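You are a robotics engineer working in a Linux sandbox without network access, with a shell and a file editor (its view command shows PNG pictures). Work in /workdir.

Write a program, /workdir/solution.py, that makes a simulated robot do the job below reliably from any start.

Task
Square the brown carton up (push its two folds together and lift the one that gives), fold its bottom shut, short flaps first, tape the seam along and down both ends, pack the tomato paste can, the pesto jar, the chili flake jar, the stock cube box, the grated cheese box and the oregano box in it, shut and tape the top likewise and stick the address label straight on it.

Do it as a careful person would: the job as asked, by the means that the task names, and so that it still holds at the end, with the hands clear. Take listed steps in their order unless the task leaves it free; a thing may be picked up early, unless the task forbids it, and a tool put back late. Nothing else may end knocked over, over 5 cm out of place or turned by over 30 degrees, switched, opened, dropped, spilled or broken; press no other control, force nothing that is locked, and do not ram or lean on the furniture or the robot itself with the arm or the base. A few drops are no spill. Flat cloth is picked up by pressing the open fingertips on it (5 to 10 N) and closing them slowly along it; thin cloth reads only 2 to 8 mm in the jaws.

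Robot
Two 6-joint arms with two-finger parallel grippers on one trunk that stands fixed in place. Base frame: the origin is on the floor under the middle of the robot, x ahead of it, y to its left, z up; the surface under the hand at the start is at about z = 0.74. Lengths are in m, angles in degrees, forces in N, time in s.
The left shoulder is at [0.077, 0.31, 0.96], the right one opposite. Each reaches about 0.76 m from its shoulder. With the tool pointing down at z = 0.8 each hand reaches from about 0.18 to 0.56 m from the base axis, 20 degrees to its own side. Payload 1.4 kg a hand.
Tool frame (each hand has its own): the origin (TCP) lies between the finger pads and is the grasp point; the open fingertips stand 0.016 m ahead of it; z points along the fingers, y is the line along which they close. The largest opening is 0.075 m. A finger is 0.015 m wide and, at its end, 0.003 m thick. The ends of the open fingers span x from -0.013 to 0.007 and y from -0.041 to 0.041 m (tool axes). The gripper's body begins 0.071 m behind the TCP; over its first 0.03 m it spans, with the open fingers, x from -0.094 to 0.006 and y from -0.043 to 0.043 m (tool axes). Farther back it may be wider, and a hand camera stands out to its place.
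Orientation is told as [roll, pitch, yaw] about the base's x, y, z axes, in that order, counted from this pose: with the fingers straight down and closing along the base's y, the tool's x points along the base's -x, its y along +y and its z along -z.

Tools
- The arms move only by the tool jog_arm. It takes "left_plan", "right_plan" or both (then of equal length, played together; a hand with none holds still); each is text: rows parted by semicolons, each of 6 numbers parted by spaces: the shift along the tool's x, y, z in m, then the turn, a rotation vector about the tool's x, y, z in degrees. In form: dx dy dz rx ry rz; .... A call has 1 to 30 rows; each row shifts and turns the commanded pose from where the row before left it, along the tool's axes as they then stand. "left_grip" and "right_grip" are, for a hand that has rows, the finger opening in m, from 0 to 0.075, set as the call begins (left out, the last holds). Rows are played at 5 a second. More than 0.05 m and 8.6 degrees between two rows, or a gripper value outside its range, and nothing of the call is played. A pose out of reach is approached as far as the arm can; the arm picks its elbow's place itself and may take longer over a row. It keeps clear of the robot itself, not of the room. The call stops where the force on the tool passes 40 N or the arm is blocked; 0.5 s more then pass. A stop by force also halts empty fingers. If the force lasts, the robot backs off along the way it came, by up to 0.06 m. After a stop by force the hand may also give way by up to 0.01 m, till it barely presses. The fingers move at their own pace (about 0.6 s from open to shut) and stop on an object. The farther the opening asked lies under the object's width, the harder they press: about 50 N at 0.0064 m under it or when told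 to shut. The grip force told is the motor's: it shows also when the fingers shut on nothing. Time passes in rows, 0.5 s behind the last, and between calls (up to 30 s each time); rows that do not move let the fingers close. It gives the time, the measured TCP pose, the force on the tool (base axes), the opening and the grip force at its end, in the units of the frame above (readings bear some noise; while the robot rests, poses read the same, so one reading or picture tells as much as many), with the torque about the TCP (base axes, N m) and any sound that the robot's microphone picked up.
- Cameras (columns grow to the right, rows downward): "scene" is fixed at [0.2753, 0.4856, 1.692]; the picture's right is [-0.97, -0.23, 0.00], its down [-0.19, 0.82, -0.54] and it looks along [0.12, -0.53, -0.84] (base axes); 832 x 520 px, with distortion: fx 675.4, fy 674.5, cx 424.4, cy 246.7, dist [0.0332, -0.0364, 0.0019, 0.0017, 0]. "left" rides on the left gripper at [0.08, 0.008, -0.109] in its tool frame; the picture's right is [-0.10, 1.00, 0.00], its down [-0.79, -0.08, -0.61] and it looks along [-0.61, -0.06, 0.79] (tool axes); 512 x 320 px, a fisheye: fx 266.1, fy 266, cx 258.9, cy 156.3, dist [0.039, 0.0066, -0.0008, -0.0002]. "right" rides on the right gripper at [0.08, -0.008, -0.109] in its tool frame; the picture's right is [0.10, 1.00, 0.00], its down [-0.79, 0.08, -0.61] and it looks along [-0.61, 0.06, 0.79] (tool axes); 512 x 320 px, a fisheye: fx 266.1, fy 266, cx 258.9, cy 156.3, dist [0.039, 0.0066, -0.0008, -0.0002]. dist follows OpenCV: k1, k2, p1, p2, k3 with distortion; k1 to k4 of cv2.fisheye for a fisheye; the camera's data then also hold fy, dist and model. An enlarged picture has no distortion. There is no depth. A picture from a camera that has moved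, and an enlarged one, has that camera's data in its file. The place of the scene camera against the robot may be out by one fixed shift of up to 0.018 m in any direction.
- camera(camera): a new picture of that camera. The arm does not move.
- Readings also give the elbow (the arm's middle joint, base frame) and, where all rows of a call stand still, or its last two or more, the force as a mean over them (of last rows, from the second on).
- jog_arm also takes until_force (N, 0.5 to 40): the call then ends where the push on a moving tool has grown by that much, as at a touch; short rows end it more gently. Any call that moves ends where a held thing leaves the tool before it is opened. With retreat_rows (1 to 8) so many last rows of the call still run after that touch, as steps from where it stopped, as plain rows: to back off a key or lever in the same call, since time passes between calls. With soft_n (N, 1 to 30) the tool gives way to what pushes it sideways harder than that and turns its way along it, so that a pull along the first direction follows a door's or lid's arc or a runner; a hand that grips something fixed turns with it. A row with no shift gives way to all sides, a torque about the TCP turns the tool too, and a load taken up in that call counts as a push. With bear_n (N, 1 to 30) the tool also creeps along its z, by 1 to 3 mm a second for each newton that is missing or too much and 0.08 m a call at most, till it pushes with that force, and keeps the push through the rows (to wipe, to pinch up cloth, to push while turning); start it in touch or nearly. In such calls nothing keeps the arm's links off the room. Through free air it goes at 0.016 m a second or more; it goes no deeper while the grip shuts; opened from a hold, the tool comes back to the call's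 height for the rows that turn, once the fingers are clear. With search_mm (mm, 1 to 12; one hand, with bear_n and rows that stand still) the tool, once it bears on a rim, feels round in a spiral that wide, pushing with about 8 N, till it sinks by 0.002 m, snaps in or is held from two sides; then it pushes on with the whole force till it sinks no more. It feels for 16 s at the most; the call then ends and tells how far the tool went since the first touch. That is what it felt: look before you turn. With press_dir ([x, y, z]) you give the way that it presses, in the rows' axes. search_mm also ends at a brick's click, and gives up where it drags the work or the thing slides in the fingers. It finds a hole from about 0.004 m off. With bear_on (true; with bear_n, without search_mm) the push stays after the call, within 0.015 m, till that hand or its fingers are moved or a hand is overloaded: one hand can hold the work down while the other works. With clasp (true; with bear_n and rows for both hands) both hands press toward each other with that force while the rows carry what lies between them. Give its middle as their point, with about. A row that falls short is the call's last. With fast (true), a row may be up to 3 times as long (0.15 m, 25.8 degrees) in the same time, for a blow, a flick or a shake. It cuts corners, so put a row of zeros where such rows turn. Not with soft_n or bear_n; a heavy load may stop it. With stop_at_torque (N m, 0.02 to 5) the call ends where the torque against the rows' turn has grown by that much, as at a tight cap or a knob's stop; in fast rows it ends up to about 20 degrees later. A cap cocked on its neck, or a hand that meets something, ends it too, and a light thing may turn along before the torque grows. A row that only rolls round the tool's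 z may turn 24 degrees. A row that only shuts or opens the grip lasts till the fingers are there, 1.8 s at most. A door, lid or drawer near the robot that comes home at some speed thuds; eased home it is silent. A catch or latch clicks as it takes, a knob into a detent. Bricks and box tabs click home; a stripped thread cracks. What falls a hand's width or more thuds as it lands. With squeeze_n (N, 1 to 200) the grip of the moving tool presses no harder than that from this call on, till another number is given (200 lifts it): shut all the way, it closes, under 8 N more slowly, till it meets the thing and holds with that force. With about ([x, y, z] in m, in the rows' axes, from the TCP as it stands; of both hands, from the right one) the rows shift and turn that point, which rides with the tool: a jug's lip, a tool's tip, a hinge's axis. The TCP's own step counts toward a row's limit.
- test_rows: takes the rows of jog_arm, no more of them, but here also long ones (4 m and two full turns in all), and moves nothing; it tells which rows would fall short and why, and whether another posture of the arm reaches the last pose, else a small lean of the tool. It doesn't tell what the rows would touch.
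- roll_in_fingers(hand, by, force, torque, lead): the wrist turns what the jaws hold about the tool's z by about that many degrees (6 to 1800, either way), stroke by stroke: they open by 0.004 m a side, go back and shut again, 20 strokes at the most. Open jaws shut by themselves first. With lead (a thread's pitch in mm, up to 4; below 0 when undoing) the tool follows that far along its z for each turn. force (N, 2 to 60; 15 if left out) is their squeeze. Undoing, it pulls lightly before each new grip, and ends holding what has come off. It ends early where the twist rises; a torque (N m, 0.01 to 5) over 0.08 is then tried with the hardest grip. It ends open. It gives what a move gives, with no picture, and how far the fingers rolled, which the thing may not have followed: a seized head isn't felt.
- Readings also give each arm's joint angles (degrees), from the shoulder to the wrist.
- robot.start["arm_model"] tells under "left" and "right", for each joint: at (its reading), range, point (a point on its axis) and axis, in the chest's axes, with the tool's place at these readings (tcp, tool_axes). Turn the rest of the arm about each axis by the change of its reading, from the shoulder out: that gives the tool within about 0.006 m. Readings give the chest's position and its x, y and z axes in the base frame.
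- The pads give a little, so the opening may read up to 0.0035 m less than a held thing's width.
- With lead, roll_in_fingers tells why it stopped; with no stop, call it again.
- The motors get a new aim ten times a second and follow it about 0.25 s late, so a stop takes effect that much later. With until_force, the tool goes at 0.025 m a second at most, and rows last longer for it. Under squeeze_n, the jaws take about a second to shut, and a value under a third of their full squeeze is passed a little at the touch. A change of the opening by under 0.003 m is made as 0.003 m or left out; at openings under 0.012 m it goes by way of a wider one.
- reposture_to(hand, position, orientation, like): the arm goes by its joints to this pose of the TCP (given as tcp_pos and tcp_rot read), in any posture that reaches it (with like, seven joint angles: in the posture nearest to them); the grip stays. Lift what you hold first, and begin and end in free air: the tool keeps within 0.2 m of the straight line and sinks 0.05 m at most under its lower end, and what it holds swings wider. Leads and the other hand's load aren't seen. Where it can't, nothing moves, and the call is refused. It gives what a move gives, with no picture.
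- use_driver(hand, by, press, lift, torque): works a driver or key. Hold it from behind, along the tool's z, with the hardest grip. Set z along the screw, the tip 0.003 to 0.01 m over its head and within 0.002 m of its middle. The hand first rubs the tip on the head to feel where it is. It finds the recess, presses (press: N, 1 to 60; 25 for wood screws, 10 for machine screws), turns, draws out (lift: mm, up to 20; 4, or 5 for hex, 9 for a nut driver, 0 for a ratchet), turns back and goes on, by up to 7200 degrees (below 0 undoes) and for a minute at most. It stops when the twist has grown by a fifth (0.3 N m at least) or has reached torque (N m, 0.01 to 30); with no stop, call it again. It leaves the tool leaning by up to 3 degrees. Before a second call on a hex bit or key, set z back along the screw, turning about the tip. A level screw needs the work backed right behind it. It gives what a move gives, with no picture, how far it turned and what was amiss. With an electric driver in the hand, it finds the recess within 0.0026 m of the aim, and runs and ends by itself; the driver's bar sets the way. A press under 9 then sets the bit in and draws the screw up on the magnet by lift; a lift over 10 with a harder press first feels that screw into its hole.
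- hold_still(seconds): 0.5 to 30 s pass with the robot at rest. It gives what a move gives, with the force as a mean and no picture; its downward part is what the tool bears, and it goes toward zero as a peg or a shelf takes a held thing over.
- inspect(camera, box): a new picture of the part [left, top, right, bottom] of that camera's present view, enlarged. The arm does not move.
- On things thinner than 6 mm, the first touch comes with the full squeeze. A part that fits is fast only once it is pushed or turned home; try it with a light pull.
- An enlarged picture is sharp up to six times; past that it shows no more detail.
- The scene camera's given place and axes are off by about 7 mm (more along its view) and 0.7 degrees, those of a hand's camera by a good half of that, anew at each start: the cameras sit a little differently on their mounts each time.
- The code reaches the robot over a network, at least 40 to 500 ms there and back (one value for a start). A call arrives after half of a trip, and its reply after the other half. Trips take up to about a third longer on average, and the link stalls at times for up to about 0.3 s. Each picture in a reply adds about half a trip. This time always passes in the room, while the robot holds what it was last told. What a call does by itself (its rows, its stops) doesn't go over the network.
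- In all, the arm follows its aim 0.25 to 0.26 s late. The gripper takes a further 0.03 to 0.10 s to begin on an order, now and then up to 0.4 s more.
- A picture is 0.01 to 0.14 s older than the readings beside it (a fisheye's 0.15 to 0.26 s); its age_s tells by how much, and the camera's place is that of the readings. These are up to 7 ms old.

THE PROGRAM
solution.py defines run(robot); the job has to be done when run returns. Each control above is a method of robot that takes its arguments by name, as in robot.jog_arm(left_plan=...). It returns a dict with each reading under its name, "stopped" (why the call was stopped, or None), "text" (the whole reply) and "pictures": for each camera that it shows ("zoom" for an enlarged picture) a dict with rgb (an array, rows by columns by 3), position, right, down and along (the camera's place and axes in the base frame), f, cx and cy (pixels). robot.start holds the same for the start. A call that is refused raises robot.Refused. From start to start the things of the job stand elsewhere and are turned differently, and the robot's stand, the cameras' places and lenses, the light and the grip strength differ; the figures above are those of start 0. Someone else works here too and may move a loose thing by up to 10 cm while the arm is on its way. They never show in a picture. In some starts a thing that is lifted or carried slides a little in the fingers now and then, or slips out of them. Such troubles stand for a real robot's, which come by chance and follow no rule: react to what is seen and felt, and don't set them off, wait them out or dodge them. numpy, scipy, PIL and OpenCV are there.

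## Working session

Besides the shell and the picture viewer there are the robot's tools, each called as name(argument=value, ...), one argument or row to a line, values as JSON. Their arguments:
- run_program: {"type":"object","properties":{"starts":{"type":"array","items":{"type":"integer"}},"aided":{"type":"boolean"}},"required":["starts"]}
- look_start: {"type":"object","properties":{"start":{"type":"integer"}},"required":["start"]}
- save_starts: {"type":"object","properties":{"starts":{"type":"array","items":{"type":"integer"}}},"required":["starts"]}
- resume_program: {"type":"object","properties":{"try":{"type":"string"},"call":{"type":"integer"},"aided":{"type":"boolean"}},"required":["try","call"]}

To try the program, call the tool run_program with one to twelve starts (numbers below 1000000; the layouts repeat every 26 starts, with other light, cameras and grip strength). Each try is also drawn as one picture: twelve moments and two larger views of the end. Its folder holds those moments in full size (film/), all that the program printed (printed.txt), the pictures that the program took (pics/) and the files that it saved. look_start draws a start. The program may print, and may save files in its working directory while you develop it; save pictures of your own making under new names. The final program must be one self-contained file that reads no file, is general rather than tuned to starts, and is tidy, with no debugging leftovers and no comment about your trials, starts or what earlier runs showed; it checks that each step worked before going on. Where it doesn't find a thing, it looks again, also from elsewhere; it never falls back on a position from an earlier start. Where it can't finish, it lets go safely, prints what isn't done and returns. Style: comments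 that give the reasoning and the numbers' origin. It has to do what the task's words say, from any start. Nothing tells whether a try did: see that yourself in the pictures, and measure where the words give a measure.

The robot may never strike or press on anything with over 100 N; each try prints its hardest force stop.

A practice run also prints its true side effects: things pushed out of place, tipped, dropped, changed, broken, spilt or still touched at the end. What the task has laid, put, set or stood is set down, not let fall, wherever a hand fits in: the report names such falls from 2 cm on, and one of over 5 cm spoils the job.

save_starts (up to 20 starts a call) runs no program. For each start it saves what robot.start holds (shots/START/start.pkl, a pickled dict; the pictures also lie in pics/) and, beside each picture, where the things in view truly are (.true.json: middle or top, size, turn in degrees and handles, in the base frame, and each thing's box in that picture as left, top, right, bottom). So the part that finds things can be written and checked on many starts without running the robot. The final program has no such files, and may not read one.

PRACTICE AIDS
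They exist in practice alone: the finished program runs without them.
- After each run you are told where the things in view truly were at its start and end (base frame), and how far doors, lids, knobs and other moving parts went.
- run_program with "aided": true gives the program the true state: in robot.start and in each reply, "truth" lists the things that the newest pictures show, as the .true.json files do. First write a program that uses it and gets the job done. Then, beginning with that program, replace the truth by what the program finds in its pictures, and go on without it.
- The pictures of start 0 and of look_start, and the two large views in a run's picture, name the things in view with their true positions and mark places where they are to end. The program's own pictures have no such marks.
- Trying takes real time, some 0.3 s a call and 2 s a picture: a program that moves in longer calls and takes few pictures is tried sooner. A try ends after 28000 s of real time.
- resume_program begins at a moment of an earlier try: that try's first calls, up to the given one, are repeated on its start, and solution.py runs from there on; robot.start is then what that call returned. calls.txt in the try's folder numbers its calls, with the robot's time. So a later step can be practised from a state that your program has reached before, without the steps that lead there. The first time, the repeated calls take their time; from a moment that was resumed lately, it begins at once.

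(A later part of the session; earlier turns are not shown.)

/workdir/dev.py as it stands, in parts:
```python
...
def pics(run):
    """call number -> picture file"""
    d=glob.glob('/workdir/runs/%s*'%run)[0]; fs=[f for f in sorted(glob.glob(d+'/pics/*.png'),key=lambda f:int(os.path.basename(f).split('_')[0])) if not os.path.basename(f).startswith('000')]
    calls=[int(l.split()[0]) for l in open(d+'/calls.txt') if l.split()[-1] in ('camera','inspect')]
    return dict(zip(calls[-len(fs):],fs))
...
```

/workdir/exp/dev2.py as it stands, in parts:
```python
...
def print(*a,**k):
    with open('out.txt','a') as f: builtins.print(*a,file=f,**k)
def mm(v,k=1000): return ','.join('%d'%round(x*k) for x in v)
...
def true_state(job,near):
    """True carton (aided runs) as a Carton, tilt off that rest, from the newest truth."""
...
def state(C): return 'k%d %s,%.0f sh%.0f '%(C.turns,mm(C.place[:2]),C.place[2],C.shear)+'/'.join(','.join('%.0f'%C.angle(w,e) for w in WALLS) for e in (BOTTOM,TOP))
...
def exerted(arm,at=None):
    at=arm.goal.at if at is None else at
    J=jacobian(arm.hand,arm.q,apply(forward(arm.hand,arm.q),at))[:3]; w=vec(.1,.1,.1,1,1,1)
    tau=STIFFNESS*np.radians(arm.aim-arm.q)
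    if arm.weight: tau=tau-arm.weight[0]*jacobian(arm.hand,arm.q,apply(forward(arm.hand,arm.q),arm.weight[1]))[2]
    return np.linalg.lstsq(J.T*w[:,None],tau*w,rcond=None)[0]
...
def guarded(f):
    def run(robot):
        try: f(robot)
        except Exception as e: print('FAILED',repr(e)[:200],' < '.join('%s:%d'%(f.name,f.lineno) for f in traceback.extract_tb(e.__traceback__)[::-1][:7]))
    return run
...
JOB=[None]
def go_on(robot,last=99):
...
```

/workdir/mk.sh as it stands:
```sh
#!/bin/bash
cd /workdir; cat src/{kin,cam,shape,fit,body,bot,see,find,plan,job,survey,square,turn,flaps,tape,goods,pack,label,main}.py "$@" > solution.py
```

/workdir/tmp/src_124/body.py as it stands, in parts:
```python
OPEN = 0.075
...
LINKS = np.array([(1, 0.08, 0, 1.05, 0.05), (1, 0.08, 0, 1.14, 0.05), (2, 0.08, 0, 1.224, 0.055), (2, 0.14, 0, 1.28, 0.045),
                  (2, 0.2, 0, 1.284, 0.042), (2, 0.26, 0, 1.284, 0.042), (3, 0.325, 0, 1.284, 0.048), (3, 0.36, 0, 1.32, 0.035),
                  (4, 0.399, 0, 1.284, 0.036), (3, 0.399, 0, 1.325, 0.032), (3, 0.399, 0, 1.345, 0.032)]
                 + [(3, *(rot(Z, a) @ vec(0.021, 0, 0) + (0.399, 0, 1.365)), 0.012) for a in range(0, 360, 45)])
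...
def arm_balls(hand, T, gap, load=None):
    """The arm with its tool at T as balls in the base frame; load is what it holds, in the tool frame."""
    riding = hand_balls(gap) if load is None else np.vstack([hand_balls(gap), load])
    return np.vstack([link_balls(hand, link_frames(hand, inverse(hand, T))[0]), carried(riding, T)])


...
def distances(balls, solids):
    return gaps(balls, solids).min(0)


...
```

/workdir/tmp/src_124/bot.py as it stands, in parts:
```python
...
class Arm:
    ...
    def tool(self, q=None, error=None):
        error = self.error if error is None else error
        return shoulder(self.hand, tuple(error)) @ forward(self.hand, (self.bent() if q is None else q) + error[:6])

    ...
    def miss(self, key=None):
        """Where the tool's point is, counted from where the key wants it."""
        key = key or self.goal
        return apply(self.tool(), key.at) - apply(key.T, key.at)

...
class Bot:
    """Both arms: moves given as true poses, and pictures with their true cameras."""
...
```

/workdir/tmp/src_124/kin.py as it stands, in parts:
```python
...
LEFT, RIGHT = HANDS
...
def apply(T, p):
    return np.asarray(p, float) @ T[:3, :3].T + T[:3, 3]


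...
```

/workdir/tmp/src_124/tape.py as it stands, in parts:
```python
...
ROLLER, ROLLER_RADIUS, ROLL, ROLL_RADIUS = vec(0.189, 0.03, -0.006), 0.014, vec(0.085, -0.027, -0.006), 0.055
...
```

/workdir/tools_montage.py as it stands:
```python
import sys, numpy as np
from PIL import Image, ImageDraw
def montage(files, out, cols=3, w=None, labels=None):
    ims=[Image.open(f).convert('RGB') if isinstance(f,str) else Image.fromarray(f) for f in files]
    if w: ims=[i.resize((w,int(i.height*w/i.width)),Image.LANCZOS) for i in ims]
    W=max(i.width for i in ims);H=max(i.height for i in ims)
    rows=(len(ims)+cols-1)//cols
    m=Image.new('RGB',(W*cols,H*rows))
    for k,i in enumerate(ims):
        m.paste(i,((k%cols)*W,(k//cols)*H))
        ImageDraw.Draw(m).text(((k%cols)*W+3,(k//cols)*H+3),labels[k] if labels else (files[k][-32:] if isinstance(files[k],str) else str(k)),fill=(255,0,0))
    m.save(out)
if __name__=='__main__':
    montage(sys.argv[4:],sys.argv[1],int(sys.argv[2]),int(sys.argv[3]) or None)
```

```bash
cd /workdir && cat src/tape.py
```

```text
# The tape gun in its own frame, which is the tool's frame for a plain grip on the handle from above.
ROLLER, ROLLER_RADIUS, ROLL, ROLL_RADIUS = vec(0.189, 0.03, -0.006), 0.014, vec(0.085, -0.027, -0.006), 0.055
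GUN = np.array([(x, 0, -0.006, 0.017) for x in np.arange(-0.085, 0.02, 0.015)]
               + [(*(ROLL + rot(Z, a) @ vec(0.03, 0, z)), 0.026) for a in range(0, 360, 36) for z in (-0.008, 0.008)]
               + [(x, y, z, r) for x, y, r in ((0.189, 0.03, 0.014), (0.165, 0.02, 0.014), (0.18, 0.0, 0.012))
                  for z in (-0.024, -0.006, 0.012)])
GUN_WEIGHT, GUN_MIDDLE, HANDLE = 4.5, vec(0.07, -0.015, -0.006), 0.022
GUN_HEIGHT = BOARD_TOP + 0.023      # of that frame while the gun lies on its board


def gun_solids(F):
    """Handle, roll and head of the gun lying at F."""
    return {'gun handle': (F @ pose((-0.037, 0, -0.006)), vec(0.066, 0.012, 0.016)),
            'gun roll': (F @ pose(ROLL), vec(ROLL_RADIUS, 0, 0.029)),
            'gun head': (F @ pose((0.17, 0.012, -0.006)), vec(0.035, 0.033, 0.029))}


GUN_PARTS = tuple(gun_solids(np.eye(4)))


def least_tilt(arm, *frames):
    """The least lean of the hand along the handle with which it reaches the gun at these places."""
    for tilt in range(0, 46, 3):
        if min(arm.margin(shifted(F @ pose(NO_SHIFT, rot(Y, -tilt)), h * Z)) for F in frames for h in (0, 0.075)) > 3:
            return tilt
    raise Trouble('the tape gun lies out of reach')


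def look_at_gun(job):
    points = apply(job.gun, [(x, y, -0.03) for x in (-0.1, -0.04, 0.02, 0.08, 0.12) for y in (-0.06, 0.01)])
    find_gun(job, job.look(RIGHT, points, 2, distance=0.26), job.gun[:2, 3] - 0.13, job.gun[:2, 3] + 0.13)


def take_gun(job, tilt):
    """Grip the handle from above, the hand leaning along it by `tilt`."""
    arm, grip = job.arms[RIGHT], pose(NO_SHIFT, rot(Y, -tilt))
    T = job.gun @ grip
    job.travel({RIGHT: shifted(T, 0.075 * Z)}, {RIGHT: 0.06}, rest=2)
    if confirm([job.bot.picture(RIGHT)], GUN_TOPS[1:], job.gun, 0.006) is None:
        job.doubt('tape gun', job.gun)
    job.bot.steer({RIGHT: [Key(shifted(T, h * Z)) for h in (0.045, 0.02, 0.0)]}, step=0.012)
    job.bot.move({RIGHT: [arm.goal]}, {RIGHT: 0.0}, rest=5, squeeze_n=200)
    if not arm.holds(HANDLE):
        job.bot.move({RIGHT: [arm.goal]}, {RIGHT: 0.06}, rest=4)
        raise Trouble('the fingers did not close on the handle of the tape gun')
    for name in GUN_PARTS:
        del job.things[name]
    arm.load, arm.weight = carried(GUN, inv(grip)), (GUN_WEIGHT, apply(inv(grip), GUN_MIDDLE))
    job.gun_grip = grip


def lay_gun(job, F):
    """Lower the gun from just over F and let go."""
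    arm, T = job.arms[RIGHT], F @ job.gun_grip
    job.bot.steer({RIGHT: [Key(shifted(T, h * Z)) for h in (0.015, 0.008, 0.003)]}, step=0.01)
    arm.weight = None
    job.bot.move({RIGHT: [eased(arm.goal, -0.003 * Z)]}, step=0.004)
    job.bot.move({RIGHT: [arm.goal]}, {RIGHT: 0.06}, rest=4)
    arm.load, job.gun = None, F
    job.things.update(gun_solids(F))
    job.bot.move({RIGHT: [eased(arm.goal, 0.075 * Z)]})


def lay_gun_back(job):
    T = job.gun @ job.gun_grip
    job.travel({RIGHT: shifted(T, 0.075 * Z)})
    job.bot.move({RIGHT: [shifted(T, 0.03 * Z)]})
    lay_gun(job, job.gun)


def shift_gun(job, F):
    """Move the gun a little on its board."""
    take_gun(job, least_tilt(job.arms[RIGHT], job.gun, F))
    job.bot.move({RIGHT: [shifted(place @ job.gun_grip, 0.015 * Z) for place in (job.gun, F)]}, step=0.01)
    lay_gun(job, F)


def nearer_place(job):
    """The nearest place on its board where the hand can take the gun from straight above."""
    others = job.others('gun board', *GUN_PARTS) + job.carton.panels
    options = []
    for along, aside, turn in itertools.product(np.arange(0, 0.101, 0.01), (0, 0.01, 0.02), range(0, 26, 5)):
        F = turned(job.gun @ pose((along, -aside, 0)), Z, -turn, apply(job.gun, ROLL + (along, -aside, 0)))
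        if min(job.arms[RIGHT].margin(shifted(F, h * Z)) for h in (0, 0.05)) > 5:
            options.append((along + aside + turn / 500 + 0.1 * crowding(carried(GUN, F), others), F))
    if not options:
        raise Trouble('the tape gun lies out of reach')
    return min(options, key=first)[1]


def roller_keys(carton):
    """The roller's way: up the right wall and onto the flaps, along the seam, down the left wall, and the cut.

    The gun is drawn handle first, at 10 to 105 degrees to the card: steeper, its blade touches, which is
    what cuts the tape in the end.  Tape takes from about 4 N on.  A roller that pushes over an edge would
    drag the carton along, so it goes round the edges in the air.
    """
    u, ahead = carton.along, carton.across
    wall, top = HALF[0] + ROLLER_RADIUS, HALF[2] + ROLLER_RADIUS + 0.001

    def key(s, h, angle, force=0.0, normal=NO_FORCE):
        return key_at(carton.middle + s * u + h * Z, axes(ahead, x=-rot(ahead, angle) @ u), ROLLER, force * normal, normal)

    low = -0.006                    # 58 mm under the edge; a longer tail does not come off the roll in one piece
    up = [key(-wall - 0.02, low, 100), key(-wall, low, 100, 0, u), key(-wall, low, 100, 8, u)]
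    up += [key(-wall, h, 100, 7, u) for h in (0.006, 0.02, 0.034, 0.046)]
    up += [key(-wall, 0.05, 100), key(0.003 - wall, top - 0.002, 100), key(0.012 - wall, top + 0.003, 100)]
    up += [key(s, top, angle, force, -Z) for s, angle, force in ((-0.116, 100, 0), (-0.115, 100, 5), (-0.098, 95, 9), (-0.08, 90, 10))]
    along = [key(s, top, np.interp(s, (-0.08, 0, 0.1), (90, 58, 32)), 10, -Z) for s in np.linspace(-0.06, 0.1, 8)]
    along += [key(0.106, top, 24, 8, -Z), key(0.11, top, 15, 5, -Z), key(0.117, top, 15), key(0.13, top + 0.002, 15),
              key(wall + 0.005, top - 0.003, 15), key(wall + 0.008, 0.045, 15), key(wall + 0.006, 0.04, 15)]
    down = [key(wall, 0.04, 15, force, -u) for force in (0, 2, 4, 6)]
    down += [key(wall, h, 15, 6, -u) for h in np.arange(0.032, -0.02, -0.008)] + [key(wall, -0.016, 15, 2, -u)]
    cut = [key(wall, -0.016, a, 1, -u) for a in (24, 32, 38, 44, 50)] + [key(wall + 0.03, -0.01, 50), key(wall + 0.04, 0.06, 45)]
    return up, along, down, cut


def roll_height(job):
    """The z of the dark ring round the roll's core, in the tool's frame, as the hand's camera sees it; nan if it does not."""
    view, out = job.bot.picture(RIGHT), np.array([rot(Z, a)[:, 0] for a in range(110, 251, 4)])
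    camera, red = inv(job.arms[RIGHT].tool()) @ view.T, np.log(view.smooth[..., 0] + 8)

    def darkness(middles):
        pixels = [view.project(middles[:, None] + radius * out, camera) for radius in (0.0355, 0.0375, 0.0395)]
        (inner, ring, outer), shown = (view.sample(p, red) for p in pixels), view.inside(pixels[0], 2)
        return ((np.minimum(inner, outer) - ring) * shown).sum(1) / (shown.sum(1) + 5)

    score, middle = fittest(darkness, (*ROLL[:2], -0.027), (0.005, 0.002, 0.006), 3000)
    return middle[2] if score > 0.4 else np.nan


def lead_roller(job, keys, gripped):
    """Steer the roller along the keys.  The gun may have turned in the fingers since it was gripped, and 3 degrees
    put the roller 10 mm off the seam; so the hand turns back by as much, if its joints have room for that."""
    arm = job.arms[RIGHT]
    turn = np.nan_to_num(math.degrees((roll_height(job) - gripped) / ROLL[0]))
    trace('glance', job, 'gun', turn / 10, vec(0, 0))  #D

    def corrected(key):
        options = [key_at(apply(key.T, ROLLER), key.T[:3, :3] @ rot(Y, share * turn), rot(Y, -turn) @ ROLLER, key.force, key.firm)
                   for share in (1, 0.5, 0)]
        return max(options, key=lambda option: min(arm.margin(option), 3))

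    job.bot.steer({RIGHT: [corrected(key) for key in keys]}, 0.6, 0.035, 0.008)


def tape(job, carton, end):
    """Tape the seam of the end that is up, while the left hand holds flaps and carton."""
    bot, left, right = job.bot, job.arms[LEFT], job.arms[RIGHT]
    shut = carton.folded(WALLS, end, 90.0)
    up, along, down, cut = roller_keys(carton)
    probes = [up[0], up[2], up[6], up[-1], along[3], along[7], along[-1], down[3], down[-2], cut[4], cut[-1]]
    yield min(right.margin(key) for key in probes) / 8
    balls = [arm_balls(RIGHT, key.T, HANDLE, GUN) for key in probes]
    others = job.around(*GUN_PARTS)
    yield min(clearance(b, others) for b in balls) / 0.012
    top = carton.middle + HALF[2] * Z

    # The left hand first holds both long flaps down, a fingertip on each, till the tape has taken hold of them.
    def straddle(pitch, twist, aside):
        R = rot(Z, twist) @ axes(rot(carton.across, -pitch) @ -Z, y=carton.across)
        keys = [key_at(top + aside * carton.along + h * Z, R, vec(0.007, 0, 0.016), -f * Z)
                for h, f in ((0.07, 0), (0.04, 0), (0.02, 8), (0.001, 16))]
        own = arm_balls(LEFT, keys[-1].T, OPEN)
        return min(1.0, left.margin(keys[0]) / 10, left.margin(keys[-1]) / 10, clearance(own, others) / 0.02,
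                   (min(apart(own, b) for b in balls[:4]) - 0.01) / 0.02) - 2 * aside, keys

    merit, hold = max((straddle(*stance) for stance in itertools.product((35, 25, 45), (0, -15, 15, -30), (0, 0.025, 0.05))), key=first)
    yield merit
    # Later it presses on the taped top, or the roller would push the carton away from the last wall.
    touch = Touch(top + 0.01 * carton.along, -Z, -12 * Z, shut.panels)
    touch.avoid = np.vstack(balls[6:9])
    (press,), merit = fingertip_keys(left, [touch], others)
    yield merit
    yield

    def draw():
        job.travel({LEFT: hold[0].T}, {LEFT: OPEN})
        bot.move({LEFT: hold[1:]}, step=0.01)
        job.carton = shut
        trace('spy', job)  #D
        take_gun(job, 0)
        gripped, rips = roll_height(job), bot.rips
        bot.move({RIGHT: [shifted(job.gun, 0.03 * Z), shifted(job.gun, 0.075 * Z)]}, step=0.01)
        try:
            job.travel({RIGHT: up[0].T})
            lead_roller(job, up, gripped)
            if bot.rips == rips:
                raise Trouble('no tape is heard to come off the roll')
            trace('spy', job)  #D
            bot.move({LEFT: [eased(hold[-1]), eased(hold[-1], 0.05 * Z + 0.03 * carton.along)]})
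            job.park(LEFT)
            lead_roller(job, along, gripped)
            trace('spy', job)  #D
            job.travel({LEFT: eased(press, 0.02 * Z).T}, {LEFT: 0.0})
            bot.move({LEFT: [eased(press, -0.003 * Z), press]}, step=0.008)
            lead_roller(job, down, gripped)
            trace('spy', job)  #D
            bot.move({LEFT: [eased(press), eased(press, 0.02 * Z)]})
            job.park(LEFT)
            lead_roller(job, cut, gripped)
        except Trouble as trouble:
            print('Backing off:', trouble)
            job.withdraw()
        lay_gun_back(job)
        yield

    job.expect(draw(), shut, carton)


def seal(job, end, liked):
    """Tape that end.  The gun is first set nearer if the hand cannot take it from straight above."""
    look_at_gun(job)
    if least_tilt(job.arms[RIGHT], job.gun):
        job.gun_home = job.gun if job.gun_home is None else job.gun_home
        shift_gun(job, nearer_place(job))
        look_at_gun(job)
    job.do(tape, liked, end)


def is_sealed(job, end):
    """Whether the flaps stay down and neither end wall is seen to be bare where the tape should be."""
    carton = job.carton
    if min(carton.angle(wall, end) for wall in LONG) < 80:
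        return False
    for hand in HANDS:
        out, views, contrasts = SIDE[hand] * carton.along, [], [0.0]
        # Rows of points down the wall: two on the tape, which is 0.048 wide, between two beside it.
        points = np.array([[carton.middle + (HALF[0] + 0.005) * out + (HALF[2] - down) * Z + aside * carton.across
                            for aside in (-0.045, -0.008, 0.008, 0.045)] for down in np.arange(0.012, 0.04, 0.004)])
        # In warmth the tape lies about 0.8 over the card.
        while len(views) < 3 and max(contrasts) < 0.3:
            views += job.look(hand, points.reshape(-1, 3), 1, -out - 0.7 * Z, 0.27, views)
            rows = warmth(views[-1].sample(views[-1].project(points), views[-1].smooth))[views[-1].shows(points).all(1)]
            contrasts += [np.median(rows @ vec(-0.5, 0.5, 0.5, -0.5))] if len(rows) > 2 else []
        trace('note', job, 'tape end', len(views), contrasts[1:])  #D
        job.park(hand)
        if contrasts[1:] and max(contrasts) < 0.3:
            return False
    return True


def return_gun(job):
    look_at_gun(job)
    shift_gun(job, job.gun_home)
    job.gun_home = None
```

```bash
cd /workdir && sed -n '/== 8/,$p' runs/124_start179/out.txt | grep -v LOOK | cut -c1-230 | head -42; sed -n 1,16p src/find.py; sed -n 26,95p src/find.py
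```

```text
== 8 stand it on its bottom: call 353 t 785 cpu 73
[chili 56 e1,4][grated 60 e1,4][pesto 68 e1,3][stock 55 e1,3][tomato 35 e-1,4][oregano 62 e2,4]359 pack_next (0.273,0.0609,0.806) 2
360 slot 0.751
   BUMP 360 rated cheese box 52 take<pack_next<perform<do
[glance 54 54 d2,0]368 grip -0.2 (-1.03,-0.339,0.629)
[over 92 d-3,-3,0]377 put -0.2 (-0.384,-0.103,1.18)
[glance 58 57 d1,-3]== 9 pack the stock cube box: call 381 t 856 cpu 78
381 pack_next (0.273,0.0609,0.806) 2
382 slot 1.04
[glance 29 2 d0,-4]Backing off: the grated cheese box is no longer where it was
[chili 60 e2,5][grated 47 e-3,5][pesto 66 e3,3][tomato 44 e2,3][oregano 71 e3,3]403 pack_next (0.272,0.0592,0.735) 2
404 slot 1.05
[glance 33 12 d4,0]Backing off: the grated cheese box is no longer where it was
[chili 66 e2,5][grated 48 e7,3][pesto 71 e0,4][tomato 40 e1,3][oregano 79 e3,4]424 pack_next (0.273,0.0591,0.748) 0.1
424 slide (0.288,0.03,0) 0.506
428 felt {0.000864 -0.00193}
439 pack_next (0.287,0.0335,-0.439) 0.1
439 slide (0.288,0.03,0) 0.832
443 felt {0.00081 -0.00235}
454 pack_next (0.289,0.0321,-1.29) 2
455 slot 1.02
[glance 42 15 d-6,0]Backing off: the grated cheese box is no longer where it was
[chili 48 e1,2][grated 46 e0,-4][pesto 68 e1,2][tomato 39 e2,2][oregano 69 e3,4]475 pack_next (0.288,0.0334,-0.904) 0.1
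475 slide (0.288,0.078,-6) 0.646
479 felt {0.000908 -0.0021}
490 pack_next (0.29,0.0825,-7.05) 2
491 slot 1.02
[glance 34 24 d4,0]Backing off: the grated cheese box is no longer where it was
[chili 49 e2,2][grated 48 e-6,4][pesto 67 e1,2][tomato 43 e1,3][oregano 58 e3,4]511 pack_next (0.291,0.0807,-6.95) 2
512 slot 1.01
[glance 37 22 d4,-6]Backing off: the grated cheese box is no longer where it was
[chili 59 e0,5][grated 43 e-5,5][pesto 65 e1,5][tomato 33 e4,-1][oregano 67 e3,4]532 pack_next (0.29,0.0829,-6.89) 0.1
532 slide (0.288,0.048,-12) 0.708
536 felt {0.00218 -0.00271}
547 pack_next (0.291,0.0536,-12.5) 2
548 slot 1.04
[glance 40 15 d6,-2]556 grip -45 (1.56,12.8,8.31)
Backing off: the fingers did not close on the grated cheese box
[chili 57 e2,5][grated 50 e6,3][pesto 66 e1,4][tomato 39 e0,3][oregano 69 e3,4]576 pack_next (0.289,0.0527,-11.6) 0.1
576 slide (0.288,0,-12) 0.924
580 felt {0.00213 -0.00306}
591 pack_next (0.29,0.00621,-12.7) 2


# Colours as the cameras show them: log red / green, log blue / green and log green, then the spread of each.
RED, WHITE, DARK, WOOD = (1.15, -0.27, 4, 0.35, 0.3, 1), (0.08, -0.1, 5.4, 0.13, 0.15, 0.4), (0.1, -0.05, 4.1, 0.15, 0.15, 0.5), \
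    (0.27, -0.47, 5.05, 0.1, 0.18, 0.5)
YELLOW, GREEN, ORANGE, BLUE = (0.15, -1.2, 5.4, 0.15, 0.55, 0.4), (-0.34, -0.55, 4.7, 0.2, 0.25, 0.6), \
    (0.46, -1.15, 5.05, 0.16, 0.4, 0.4), (-0.1, 0.45, 4.3, 0.2, 0.3, 0.9)
OLIVE, RUST, AMBER = (-0.15, -0.75, 4.7, 0.15, 0.3, 0.4), (0.82, -0.95, 4.45, 0.15, 0.3, 0.4), (0.52, -1.35, 4.9, 0.15, 0.4, 0.5)
METAL, CLOTH = (0.18, -0.2, 5.2, 0.2, 0.25, 0.6), (-0.6, 0.15, 4.8, 0.25, 0.2, 0.8)


def likeness(rgb, colour):
    r, g, b = np.moveaxis(np.log(rgb + 8), -1, 0)
    return np.exp(-0.5 * (((np.stack([r - g, b - g, g], -1) - colour[:3]) / colour[3:]) ** 2).sum(-1))


def part(x, y, top, length, width, colour=None):
    """A flat top in its thing's frame; with no width a disc, with no length a mere edge."""
    return (pose((x, y, top)), vec(length, width, 0) / 2), colour


def evidence(views, grid, height, colour):
    """What the views agree on at that height: edges (their direction as a doubled angle) and that colour."""
    maps, weights = 0.0, 0.0
    for view in views:
        rgb, visible = grid.lay(view, height)
        gx, gy = (cv2.Sobel(np.log(rgb + 8), -1, a, b, scale=0.125) for a, b in ((0, 1), (1, 0)))
        xx, xy, yy = (gx * gx).sum(2), (gx * gy).sum(2), (gy * gy).sum(2)
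        strength = xx + yy + 0.05 ** 2
        away = np.linalg.norm(grid.xy - view.T[:2, 3], axis=2) ** 2 + (view.T[2, 3] - height) ** 2
        weight = cv2.erode(visible.astype(np.uint8), None) * (view.T[2, 3] - height) / away ** 2
        maps = maps + weight * np.array([(xx - yy) / strength, 2 * xy / strength, likeness(rgb, colour) if colour else 0 * xx])
        weights = weights + weight
    return (maps / (weights + 1.0)).astype(np.float32)


def find(views, parts, low, high, angles=(0,), taken=(), cell=0.002):
    """Score (edges times colour, 1 at best) and pose of a thing whose origin lies between low and high."""
    size = max(np.linalg.norm(T[:2, 3]) + np.linalg.norm(half) for (T, half), _ in parts) + 2 * cell
    grid, n = Grid(np.subtract(low, size), np.add(high, size), cell), int(size / cell)
    maps = [evidence(views, grid, T[2, 3], colour) for (T, _), colour in parts]
    allowed = np.all((grid.xy >= low) & (grid.xy <= high), -1) & grid.clear_of(taken)
    best = (-np.inf, None)
    for angle in angles:
        score = 0.0
        for ((T, half), colour), layers in zip(parts, maps):
            points, out = ring(half, cell / 2)
            cells = np.rint((points + T[:3, 3]) @ rot(Z, angle)[:2].T / cell).astype(int) + n
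            doubled = 2 * (np.arctan2(out[:, 1], out[:, 0]) + math.radians(angle))
            kernels = np.zeros((3, 2 * n + 1, 2 * n + 1), np.float32)
            for kernel, values in zip(kernels, (np.cos(doubled), np.sin(doubled))):
                np.add.at(kernel, tuple(cells.T), values / len(cells))
            cv2.fillConvexPoly(kernels[2], cv2.convexHull(cells[:, ::-1].astype(np.int32)), 1)
            kernels[2] /= kernels[2].sum()
            cosines, sines, filled = (cv2.filter2D(m, -1, k) for m, k in zip(layers, kernels))
            score = score + (cosines + sines) * (np.sqrt(np.abs(filled)) if colour else 1) / len(parts)
        i = np.unravel_index(np.argmax(np.where(allowed, score, -np.inf)), allowed.shape)
        best = max(best, (score[i], pose((*grid.xy[i], 0), rot(Z, angle))), key=first)
    return best


def refine(views, parts, T):
    """The pose fitted to the tops' edges (its z is how much higher they lie), and the share of edges found."""
    def moved(x):
        return pose(T[:3, 3] + x[:3], rot(Z, x[3]) @ T[:3, :3])

    x, hits, counts = fit_outline(views, lambda x: ([(moved(x) @ F, half) for (F, half), _ in parts], [v.T for v in views]),
                               np.zeros(4), (0.004, 0.004, 0.003, 4), (4, 3), any_edge, rims)
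    return moved(x), max(hits / counts)


def confirm(views, parts, T, reach, turns=(0,)):
    """The pose within `reach` of T at which the views show the parts; None if they do not, or better farther off."""
    (score, found), (rival, _) = (find(views, parts, T[:2, 3] - r, T[:2, 3] + r, yaw_of(T) + np.array(turns)) for r in (reach, 0.035))
    trace('glance', None, '%d' % (100 * rival), score, found[:3, 3] - T[:3, 3])  #D
    return shifted(found, T[2, 3] * Z) if score > max(0.22, 0.85 * rival) else None
```

```bash
cd /workdir && cat > exp/t3.py <<'E'
def run(robot):
    play=Bot.play
    def watched(self,aims,grips=None,**o):
        if self.n>=361: raise KeyError
        if self.n<359 or LEFT not in aims: return play(self,aims,grips,**o)
        job=JOB[0]; A=self.arms[LEFT]; S=job.things['grated cheese box']
        for q in aims[LEFT]:
            B=arm_balls(LEFT,A.tool(q),OPEN); g=distances(B,[S])
            print(mm(A.tool(q)[:3,3]),'q',mm(q,1),'clear %d ball %d/%d'%(1000*g.min(),g.argmin(),len(LINKS)))
        play(self,aims,grips,**o)
        print(self.n,mm(self.now['grated cheese box']['centre']),mm(S[0][:3,3]))
    Bot.play=watched
    go_on(robot,9)
run=guarded(run)
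E
./mk.sh exp/dev2.py exp/t3.py; sed -n 1,60p src/body.py
```

```text
OPEN = 0.075
TIP = vec(0.001, 0, 0.016)          # middle of the fingertips' end edge, tool frame


def finger_balls():
    """One finger as small balls (x, y outward from its pad, z, radius), measured on enlarged pictures."""
    balls = []
    for z in (0.0145, 0.008, 0.0, -0.008, -0.016, -0.024, -0.032, -0.04, -0.048):
        rear = np.interp(-z, (-0.016, 0.015, 0.03, 0.042), (-0.005, -0.04, -0.06, -0.095))
        thick = np.interp(-z, (-0.016, 0.045), (0.003, 0.024))
        for x in np.linspace(0.007, rear, int((0.007 - rear) / 0.009) + 2):
            radius = thick * np.interp(x, (rear, 0.007), (0.6, 1)) / 2
            balls.append((np.clip(x, rear + radius, 0.007 - radius), radius, z, radius))
    return np.array(balls)


FINGER = finger_balls()
# Rail plate, motor, the camera's stalk and the camera (tool frame).
PALM = np.array([(x, y, -0.067, 0.013) for x in np.linspace(-0.083, -0.005, 6) for y in np.linspace(-0.03, 0.03, 5)]
                + [(-0.044, 0, z, 0.032) for z in np.arange(-0.1, -0.17, -0.015)]
                + [(x, 0, -0.125, 0.007) for x in np.arange(-0.005, 0.07, 0.01)]
                + [(0.08, 0, -0.115, 0.019)])
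# Link number, place in the zero posture (y from the arm's plane) and radius; last the wrist motor's flat end.
LINKS = np.array([(1, 0.08, 0, 1.05, 0.05), (1, 0.08, 0, 1.14, 0.05), (2, 0.08, 0, 1.224, 0.055), (2, 0.14, 0, 1.28, 0.045),
                  (2, 0.2, 0, 1.284, 0.042), (2, 0.26, 0, 1.284, 0.042), (3, 0.325, 0, 1.284, 0.048), (3, 0.36, 0, 1.32, 0.035),
                  (4, 0.399, 0, 1.284, 0.036), (3, 0.399, 0, 1.325, 0.032), (3, 0.399, 0, 1.345, 0.032)]
                 + [(3, *(rot(Z, a) @ vec(0.021, 0, 0) + (0.399, 0, 1.365)), 0.012) for a in range(0, 360, 45)])


@functools.lru_cache(64)
def hand_balls(gap):
    fingers = [FINGER * [1, s, 1, 1] + [0, s * gap / 2, 0, 0] for s in (-1, 1)]
    return np.vstack(fingers + [PALM])


def link_balls(hand, frames):
    return np.column_stack([each_moved(frames[LINKS[:, 0].astype(int)], LINKS[:, 1:4] + 0.3 * SIDE[hand] * Y), LINKS[:, 4]])


def arm_balls(hand, T, gap, load=None):
    """The arm with its tool at T as balls in the base frame; load is what it holds, in the tool frame."""
    riding = hand_balls(gap) if load is None else np.vstack([hand_balls(gap), load])
    return np.vstack([link_balls(hand, link_frames(hand, inverse(hand, T))[0]), carried(riding, T)])


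def box(centre, size, yaw=0.0):
    return pose(centre, rot(Z, yaw)), np.asarray(size, float) / 2


def gaps(balls, solids):
    """Distance of each ball (columns) from each solid (rows); negative where they overlap.

    A solid is (pose, half sizes): a box, or with no second size a cylinder about its z.
    """
    frames, half = np.array([T for T, _ in solids]), np.array([h for _, h in solids])
    d = np.abs((balls[None, :, :3] - frames[:, None, :3, 3]) @ frames[:, :3, :3])
    turned_ones = half[:, 1] == 0
    d[turned_ones, :, 0] = np.hypot(d[turned_ones, :, 0], d[turned_ones, :, 1])
```

resume_program(
  try="124_start179",
  call=353,
  aided=true,
)

```text
start 179: the program ran to its end; ended at 813 s after 9 calls; force stops 1, the hardest at 42 N; side effects: none; picture: runs/125_start179/film.png
truly, at the start (base frame, m): brown carton middle [0.411, 0.076, 0.742], turned -108.0 degrees; tomato paste can middle [0.462, 0.297, 0.78], turned 91.0 degrees; brown carton inside top [0.369, 0.09, 0.828], turned -108.0 degrees; pesto jar middle [0.364, 0.286, 0.782], turned 96.0 degrees; chili flake jar middle [0.267, 0.276, 0.784], turned 101.0 degrees; stock cube box middle [0.451, 0.396, 0.764], turned 95.0 degrees; grated cheese box middle [0.354, 0.386, 0.778], turned 100.0 degrees; oregano box middle [0.256, 0.375, 0.774], turned 94.0 degrees; address label middle [0.5, -0.342, 0.815], turned -70.0 degrees; brown carton back bottom flap middle [0.27, -0.056, 0.752], turned to 0.0 degrees (shut 90.0, open 0.0); goods board middle [0.359, 0.336, 0.744], turned 96.0 degrees; brown carton back wall middle [0.359, -0.085, 0.752], turned to 178.0 degrees (shut 90.0, open 0.0); brown carton front bottom flap middle [0.322, 0.105, 0.742], turned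 to 0.0 degrees (shut 90.0, open 0.0); brown carton left bottom flap middle [0.337, 0.137, 0.749], turned to 0.0 degrees (shut 90.0, open 0.0); brown carton left wall middle [0.422, 0.11, 0.749], turned to 2.0 degrees (shut 90.0, open 0.0); brown carton back top flap middle [0.448, -0.114, 0.752], turned to 0.0 degrees (shut 90.0, open 0.0)
truly, at the end (base frame, m): brown carton middle [0.36, 0.058, 0.792], turned -89.0 degrees; tomato paste can middle [0.462, 0.297, 0.78], turned 91.0 degrees; brown carton inside top [0.273, 0.056, 0.748], turned -89.0 degrees; pesto jar middle [0.364, 0.286, 0.782], turned 96.0 degrees; chili flake jar middle [0.267, 0.276, 0.784], turned 101.0 degrees; stock cube box middle [0.451, 0.396, 0.764], turned 95.0 degrees; grated cheese box middle [0.4, 0.36, 0.778], turned 102.0 degrees; oregano box middle [0.256, 0.376, 0.774], turned 94.0 degrees; address label middle [0.5, -0.342, 0.815], turned -70.0 degrees; goods board middle [0.359, 0.336, 0.744], turned 96.0 degrees; brown carton left top flap middle [0.272, 0.178, 0.883], turned to 0.7 degrees (shut 90.0, open 0.0); brown carton left wall middle [0.272, 0.179, 0.793], turned to 90.2 degrees (shut 90.0, open 0.0); blue t-shirt middle [0.598, 0.554, 0.784], its own corners (two of the hem, then the upper outer ends) [[0.709, 0.558, 0.743], [0.595, 0.555, 0.741], [0.698, 0.625, 0.741], [0.673, 0.495, 0.741]], the middle of its top edge [0.475, 0.586, 0.743], 12% lying open; red tape gun middle [0.339, -0.483, 0.778], turned 90.0 degrees; brown carton left bottom flap middle [0.272, 0.135, 0.746], turned to 89.7 degrees (shut 90.0, open 0.0); brown carton front top flap middle [0.36, 0.058, 0.886], turned to 1.1 degrees (shut 90.0, open 0.0)
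truly, parts that move: brown carton back bottom flap turns from 90 (shut) to 0 (open) degrees: 0 at the start, -1.5 to 90.3 on the way, 90.1 at the end; brown carton back wall turns from 90 (shut) to 0 (open) degrees: 178 at the start, 45 to 178 on the way, 89.8 at the end; brown carton front bottom flap turns from 90 (shut) to 0 (open) degrees: 0 at the start, -1.5 to 90.3 on the way, 90 at the end; brown carton left bottom flap turns from 90 (shut) to 0 (open) degrees: 0 at the start, -1.6 to 147.7 on the way, 89.7 at the end; brown carton left wall turns from 90 (shut) to 0 (open) degrees: 2 at the start, 2 to 135 on the way, 90.2 at the end; brown carton back top flap turns from 90 (shut) to 0 (open) degrees: 0 at the start, 0 to 8.9 on the way, 1 at the end; brown carton left top flap turns from 90 (shut) to 0 (open) degrees: 0 at the start, 0 to 1.3 on the way, 0.7 at the end; brown carton front top flap turns from 90 (shut) to 0 (open) degrees: 0 at the start, -3.8 to 2.1 on the way, 1.1 at the end
```

```bash
cd /workdir && tail -n +3 runs/125_start179/out.txt | cut -c1-150 | head -50
```

```text
360 slot 0.751
300,436,923 q -36,11,107,68,69,-67 clear 101 ball 87/19
302,433,921 q -34,12,106,67,72,-58 clear 99 ball 89/19
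305,429,919 q -32,13,105,67,75,-49 clear 96 ball 89/19
309,425,916 q -30,14,104,66,78,-41 clear 94 ball 89/19
314,420,914 q -27,16,104,65,81,-32 clear 92 ball 89/19
320,415,911 q -25,17,103,64,84,-23 clear 90 ball 89/19
327,410,908 q -23,18,102,64,87,-14 clear 87 ball 89/19
335,404,905 q -21,19,101,63,90,-5 clear 83 ball 21/19
344,398,901 q -19,20,100,62,93,3 clear 76 ball 21/19
353,392,897 q -16,21,100,61,96,12 clear 69 ball 21/19
363,386,892 q -14,23,99,61,99,21 clear 63 ball 20/19
374,380,887 q -12,24,98,60,102,30 clear 58 ball 19/19
386,374,882 q -10,25,97,59,105,39 clear 57 ball 19/19
398,368,877 q -8,26,97,58,109,47 clear 62 ball 19/19
411,362,872 q -6,27,96,58,112,56 clear 57 ball 87/19
424,356,867 q -3,28,95,57,115,65 clear 51 ball 87/19
438,350,863 q -1,30,94,56,118,74 clear 48 ball 87/19
452,344,860 q 1,31,93,55,121,83 clear 50 ball 87/19
466,338,858 q 3,32,93,55,124,92 clear 58 ball 87/19
466,338,858 q 3,32,93,55,124,92 clear 58 ball 87/19
466,338,858 q 3,32,93,55,124,92 clear 58 ball 87/19
361 400,360,778 356,389,778
   BUMP 360 rated cheese box 52 take<pack_next<perform<do
[glance 52 52 d2,-2]FAILED KeyError() watched:3190 < follow:808 < move:827 < take:2690 < pack_next:2832 < perform:1414 < do:1615
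```

```bash
cd /workdir && export PYTHONPATH=$PYTHONPATH:/workdir && grep "== 16" runs/124_start159/out.txt; cat > tmp/r3.py <<'E'
from dev import *
P=pics('124_start159'); print([c for c in P if 620<c<680])
E
python3 tmp/r3.py; sed -n 634,664p runs/124_start159/calls.txt | awk '{printf "%s:%s%s ", $1, $2, substr($4,1,1)}'; ls runs/124_start159/film
```

```text
== 16 fold the long top flaps: call 602 t 1075 cpu 88
[621, 622, 626, 631, 634, 676, 678]
634:1140.4c 635:1141.3j 636:1142.5j 637:1143.5j 638:1144.4j 639:1145.6j 640:1146.6j 641:1147.6j 642:1148.5j 643:1149.5j 644:1150.5j 645:1151.5j 646:1152.5j 647:1154.1j 648:1156.1j 649:1157.9j 650:1159.2j 651:1160.8j 652:1162.6j 653:1164.8j 654:1166.3j 655:1167.7j 656:1169.3j 657:1171.1j 658:1174.5j 659:1177.8j 660:1179.0j 661:1180.0j 662:1181.2j 663:1182.0r 664:1183.2j 00_0s.png
01_39s.png
02_94s.png
03_143s.png
04_225s.png
05_326s.png
06_507s.png
07_704s.png
08_871s.png
09_1023s.png
10_1267s.png
11_1420s.png
```

```bash
cd /workdir && cat > exp/t3.py <<'E'
def run(robot):
    play=Bot.play
    def watched(self,aims,grips=None,**o):
        try: play(self,aims,grips,**o)
        finally:
            if self.n>=636:
                job=JOB[0]; A=self.arms[RIGHT]; N=self.now; t=true_state(job,job.carton); G=N.get('red tape gun',{})
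                print(self.n,'rol',mm(apply(A.tool(),ROLLER)),'miss',mm(A.miss()),'F',mm(exerted(A),1),'L',mm(self.arms[LEFT].miss()),state(t[0]).replace('90,90,90,90','')[3:]+' t%.0f'%t[1] if t else '','gun',mm(G.get('centre',[0])),G.get('tilt'))
        if self.n>=664: raise KeyError
    Bot.play=watched
    go_on(robot,17)
run=guarded(run)
E
./mk.sh exp/dev2.py exp/t3.py
```

```text
(no output)
```

resume_program(
  try="124_start159",
  call=602,
  aided=true,
)

```text
start 159: the program ran to its end; ended at 1185 s after 62 calls; force stops 0; side effects: parcel gun is still touched; parcel back top is still touched; parcel front top is still touched; picture: runs/126_start159/film.png
truly, at the start (base frame, m): brown carton middle [0.511, 0.081, 0.742], turned -99.0 degrees; tomato paste can middle [0.445, 0.433, 0.78], turned -94.0 degrees; brown carton inside top [0.467, 0.088, 0.828], turned -99.0 degrees; pesto jar middle [0.543, 0.435, 0.782], turned -89.0 degrees; chili flake jar middle [0.641, 0.436, 0.784], turned -84.0 degrees; stock cube box middle [0.447, 0.333, 0.764], turned -90.0 degrees; grated cheese box middle [0.545, 0.335, 0.778], turned -85.0 degrees; oregano box middle [0.643, 0.336, 0.774], turned -91.0 degrees; address label middle [0.62, -0.287, 0.815], turned -73.0 degrees; brown carton back bottom flap middle [0.391, -0.072, 0.752], turned to 0.0 degrees (shut 90.0, open 0.0); brown carton right bottom flap middle [0.389, -0.107, 0.745], turned to -0.0 degrees (shut 90.0, open 0.0); brown carton front bottom flap middle [0.418, 0.096, 0.742], turned to 0.0 degrees (shut 90.0, open 0.0); brown carton left bottom flap middle [0.427, 0.13, 0.749], turned to 0.0 degrees (shut 90.0, open 0.0); brown carton back wall middle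 [0.484, -0.087, 0.752], turned to 178.0 degrees (shut 90.0, open 0.0); brown carton left wall middle [0.516, 0.115, 0.749], turned to 2.0 degrees (shut 90.0, open 0.0); brown carton back top flap middle [0.576, -0.102, 0.752], turned to 0.0 degrees (shut 90.0, open 0.0)
truly, at the end (base frame, m): brown carton middle [0.621, 0.021, 0.792], turned -61.0 degrees; chili flake jar middle [0.529, -0.048, 0.778], turned -62.0 degrees; grated cheese box middle [0.559, -0.102, 0.776], turned 115.0 degrees; address label middle [0.62, -0.287, 0.815], turned -73.0 degrees; brown carton front top flap middle [0.584, 0.001, 0.854], turned to 75.7 degrees (shut 90.0, open 0.0); brown carton back top flap middle [0.509, -0.048, 0.851], turned to 78.7 degrees (shut 90.0, open 0.0); red tape gun middle [0.646, -0.209, 0.917], turned 112.0 degrees; brown carton left top flap middle [0.51, 0.046, 0.84], turned to 89.4 degrees (shut 90.0, open 0.0); brown carton right top flap middle [0.583, -0.093, 0.84], turned to 89.5 degrees (shut 90.0, open 0.0); brown carton back wall middle [0.472, -0.068, 0.792], turned to 92.2 degrees (shut 90.0, open 0.0); brown carton left wall middle [0.488, 0.083, 0.792], turned to 87.8 degrees (shut 90.0, open 0.0); brown carton right wall middle [0.606, -0.13, 0.792], turned to 87.8 degrees (shut 90.0, open 0.0); label feeder middle [0.645, -0.279, 0.777], turned -73.0 degrees; packing board middle [0.452, -0.383, 0.744], turned -100.0 degrees; carton leaflet middle [0.876, 0.132, 0.873], turned -102.0 degrees; red napkin middle [0.669, -0.508, 0.758], its own corners [[0.664, -0.593, 0.741], [0.583, -0.475, 0.741], [0.612, -0.463, 0.741], [0.769, -0.475, 0.741]], 29% lying open
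truly, parts that move: brown carton back bottom flap turns from 90 (shut) to 0 (open) degrees: 0 at the start, -1.7 to 90.3 on the way, 90 at the end; brown carton right bottom flap turns from 90 (shut) to 0 (open) degrees: -0 at the start, -0.7 to 146.1 on the way, 89.7 at the end; brown carton front bottom flap turns from 90 (shut) to 0 (open) degrees: 0 at the start, -1.9 to 90.3 on the way, 90 at the end; brown carton left bottom flap turns from 90 (shut) to 0 (open) degrees: 0 at the start, -1.7 to 146.6 on the way, 89.7 at the end; brown carton back wall turns from 90 (shut) to 0 (open) degrees: 178 at the start, 45 to 178 on the way, 92.2 at the end; brown carton left wall turns from 90 (shut) to 0 (open) degrees: 2 at the start, 2 to 135 on the way, 87.8 at the end; brown carton back top flap turns from 90 (shut) to 0 (open) degrees: 0 at the start, 0 to 89.4 on the way, 78.7 at the end; brown carton left top flap turns from 90 (shut) to 0 (open) degrees: 0 at the start, -1.8 to 106.6 on the way, 89.4 at the end
```

```bash
cd /workdir && tail -n +5 runs/126_start159/out.txt | cut -c1-150 | head -40
```

```text
622 LOOK87 152,152,152 k3 548,-24,29 sh87 90,90,90,90/54,88,51,91 
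622 tape (0.548,-0.0241,28.5) 0.686
[glance 73 71 d1,1]   STOP 632 stopped in row 8 (right hand): the held thing left the tool; the comma
     r 9 rows; aims -24,44,81,59,87,73 -24,43,80,61,87,73 -24,42,79,62,87,73 read -24,43,0,80,60,88,74 tcp 457,-420,834 F 1,0,-1 from -24,49,84,50,90,
Backing off: stopped in row 8 (right hand): the held thing left the tool; the commanded pose is now the measured one
636 rol 522,-246,847 miss 0,0,0 F 0,-1,-5 L 18,-17,47 547,-23,29 sh88 /53,89,52,89 t0 gun 442,-382,778 0
637 rol 522,-246,847 miss 0,0,0 F 0,-1,-5 L 12,-11,45 547,-23,29 sh88 /53,89,52,89 t0 gun 442,-382,778 0
638 rol 522,-246,847 miss 0,0,0 F 0,-1,-5 L 12,-11,45 547,-23,29 sh88 /53,89,52,89 t0 gun 442,-382,778 0
639 rol 522,-246,847 miss 0,0,0 F 0,0,0 L 12,-11,45 547,-23,29 sh88 /53,89,52,89 t0 gun 442,-382,778 0
640 rol 522,-247,861 miss 0,0,-2 F 0,-1,2 L 12,-11,45 547,-23,29 sh88 /53,89,52,89 t0 gun 442,-382,778 0
641 rol 523,-247,886 miss 0,0,-1 F 0,0,2 L 12,-11,45 547,-23,29 sh88 /53,89,52,89 t0 gun 442,-382,778 0
642 rol 523,-248,925 miss 0,0,-2 F 0,-1,3 L 12,-11,45 547,-23,29 sh88 /53,89,52,89 t0 gun 442,-382,778 0
643 rol 141,-360,970 miss 0,1,-1 F 0,0,2 L 8,-1,-43  gun 442,-382,778 0
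644 rol 374,-134,1103 miss 1,-1,0 F 2,4,0 L 10,-7,18 547,-24,29 sh88 /53,89,52,89 t0 gun 442,-382,778 0
646 LOOK78 76,76,26 k3 548,-23,29 sh87 90,90,90,90/54,85,51,85 
647 rol 477,-298,1051 miss 1,0,1 F 0,0,-1 L 10,-7,19 547,-24,29 sh88 /53,89,52,85 t0 gun 442,-382,778 0
649 rol 553,-228,951 miss 0,1,2 F 0,0,-2 L 10,-7,18 547,-24,29 sh88 /53,89,52,85 t0 gun 442,-382,778 0
[tape 71]650 tape (0.548,-0.0231,28.5) 0.686
651 rol 553,-227,950 miss 0,1,2 F 0,0,-1 L 10,-10,55 547,-23,29 sh88 /53,89,52,89 t0 gun 442,-382,778 0
652 rol 553,-227,950 miss 0,1,2 F 0,0,-1 L 6,-1,21 546,-23,29 sh88 /76,89,78,90 t0 gun 0 None
653 rol 524,-258,854 miss 0,2,1 F 0,0,0 L 6,-2,20 546,-24,29 sh88 /76,89,78,90 t0 gun 442,-382,778 0
[glance 73 73 d1,-1]655 rol 524,-258,825 miss 0,1,2 F 0,0,-1 L 6,-2,20 546,-24,29 sh88 /76,89,78,90 t0 gun 442,-382,778 0
656 rol 526,-260,798 miss 1,1,1 F 0,0,-1 L 6,-2,20 546,-24,29 sh88 /76,89,78,90 t0 gun 442,-382,778 0
657 rol 524,-260,779 miss 0,1,1 F 0,0,-1 L 6,-2,20 546,-24,29 sh88 /76,89,78,90 t0 gun 442,-382,778 0
658 rol 525,-261,778 miss 1,0,1 F 0,0,-1 L 6,-2,20 546,-24,29 sh88 /76,89,78,90 t0 gun 441,-382,778 0
660 rol 524,-259,852 miss 0,1,-2 F 0,-1,3 L 6,-2,20 546,-24,29 sh88 /76,89,78,90 t0 gun 442,-381,852 0
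661 rol 624,-160,789 miss 0,1,2 F -1,0,0 L 7,-2,20 546,-23,29 sh88 /76,89,79,90 t0 gun 656,-221,921 91
[glance gun 1 d0,0]663 rol 625,-160,788 miss 2,2,2 F -2,-1,1 L 7,-2,20 546,-23,29 sh88 /76,89,79,90 t0 gun 656,-221,921 92
664 rol 615,-145,785 miss 3,0,0 F -2,-2,2 L 7,-2,20 546,-23,29 sh88 /76,89,79,90 t0 gun 646,-209,917 91
FAILED KeyError() watched:3195 < follow:808 < move:827 < steer:836 < lead_roller:2344 < draw:2387 < perform:1414
```

```bash
cd /workdir && g(){ grep -v LOOK runs/124_start$1/out.txt | grep -B$3 -A$4 -m1 "$2" | sed 's/\[\(chili\|grated\|pesto\|tomato\) [^]]*\]//g' | cut -c1-210; echo --; }; g 160 "did not close" 2 5; g 158 "come down" 4 9;  g 161 "no longer" 1 7; g 159 "did not close" 2 3; g 176 "no longer" 1 9; g 158 "gun is no longer" 1 2; g 156 "not to be seen" 1 1
```

```text
357 restage stock cube box 0.671 0.547
[glance 66 66 d-2,0]365 grip -34.4 (-2.71,-2.56,-1.31)
Backing off: the fingers did not close on the stock cube box
387 locate stock 0.219 (0.417,0.432,0.606,0.635)
[stock 53 e5,4][oregano 65 e-1,4]387 pack_next (0.384,0.056,-0.347) 2
388 slot 0.367
[glance 62 56 d-7,1]397 grip -0.4 (-2.83,-1.22,2.05)
[over 100 d-1,0,0]406 put -0.4 (-0.84,-2.45,0.137)
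--
410 restage grated cheese box 0.115 0.152
[glance 68 68 d-4,0]418 grip -1.2 (1.03,1.67,0.0341)
426 put -1.2 (1.96,1.21,2.69)
428 restage stock cube box 0.61 0.514
[glance 60 60 d-4,0]Backing off: the hand has come down on something beside the stock cube box
   BUMP 453 oregano box 64 travel<look<look_at_goods<pack
[stock 60 e1,3][oregano 35 e-52,38]456 pack_next (0.356,-0.0406,0.773) 2
457 slot 0.744
457 restage stock cube box 0.72 0.515
[glance 59 59 d-4,-2]465 grip -0.2 (0.756,2.04,0.287)
473 put -0.2 (1.6,2.29,2.6)
[glance 67 21 d0,2]Backing off: the stock cube box is no longer where it was
[stock 50 e2,2][oregano 61 e1,2]497 pack_next (0.356,-0.0414,0.424) 0.1
497 slide (0.39,-0.042,-6) 1.04
--
441 restage oregano box 0.0368 0.0999
[glance 20 18 d-2,0]Backing off: the oregano box is no longer where it was
[oregano 65 e0,0]462 pack_next (0.328,-0.0952,-0.225) 2
463 slot 1.2
463 restage oregano box 0.0325 0.0962
[glance 19 19 d-4,2]471 grip -56 (-0.176,-1.74,-5.7)
Backing off: the fingers did not close on the oregano box
[oregano 74 e0,4]491 pack_next (0.329,-0.092,0.0664) 0.1
491 slide (0.302,-0.09,0) 1.66
--
458 restage chili flake jar 0.00218 0.377
[glance 48 48 d-4,0]466 grip -42 (0.167,-0.591,0.819)
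Backing off: the fingers did not close on the chili flake jar
486 pack_next (0.38,0.0588,0.0937) 2
487 slot 0.997
487 restage chili flake jar 0.000173 0.173
--
661 tape (0.499,-0.117,3.63) 0.95
[glance 78 13 d-5,-5]Backing off: the tape gun is no longer where it was
[tape 67]679 tape (0.5,-0.115,3.86) 0.95
[glance 74 11 d-5,-3][glance gun 2 d0,0]   STOP 702 stopped in row 2 (right hand): the arm was blocked; the commanded pose
     r 2 rows; aims -4,-11,147,-61,83,7 -3,-10,147,-62,84,7 -2,-10,148,-62,85,7 read -2,-10,0,147,-57,85,8 tcp 488,-294,1077 F -1,-1,-2 from -4,-11,147,-61,83,7
Backing off: stopped in row 2 (right hand): the arm was blocked; the commanded pose is now the measured one
730 tape end 3 (-0.0178,-0.0227)
737 tape end 3 (0.0122,-0.01,-0.00367)
[tape 62]742 tape (0.501,-0.116,3.37) 0.1
742 slide (0.502,-0.15,6) 0.9
   STOP 744 stopped in row 13 (left hand): the force on the tool passed its limit 
--
818 tape (0.529,-0.0881,17.1) 1
[glance 75 15 d1,-3]Backing off: the tape gun is no longer where it was
[tape 60][glance 68 70 d1,-1][tape 73]853 tape (0.529,-0.0881,17) 1
937 tape end 1 (0.951)
--
[edge 56][instruction 68][tape 67][label 56 e-3,-3][gun 39 e-5,1][stock 43 e2,5]52 locate orega 0.32 (0.268,0.322,0.331,0.304)
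[oregano 32 e-6,434][goods 10 e1,26][goods 9 e1,26][goods 7 e1,26][goods 9 e10,80]Backing off: the goods board is not to be seen
[edge 70][instruction 57][tape 64][label 55 e-3,0][gun 38 e-4,-2][stock 52 e2,5][oregano 47 e-2,4][goods 35 e-1,2]== 0 find the things: call 122 t 264 cpu 37
--
```

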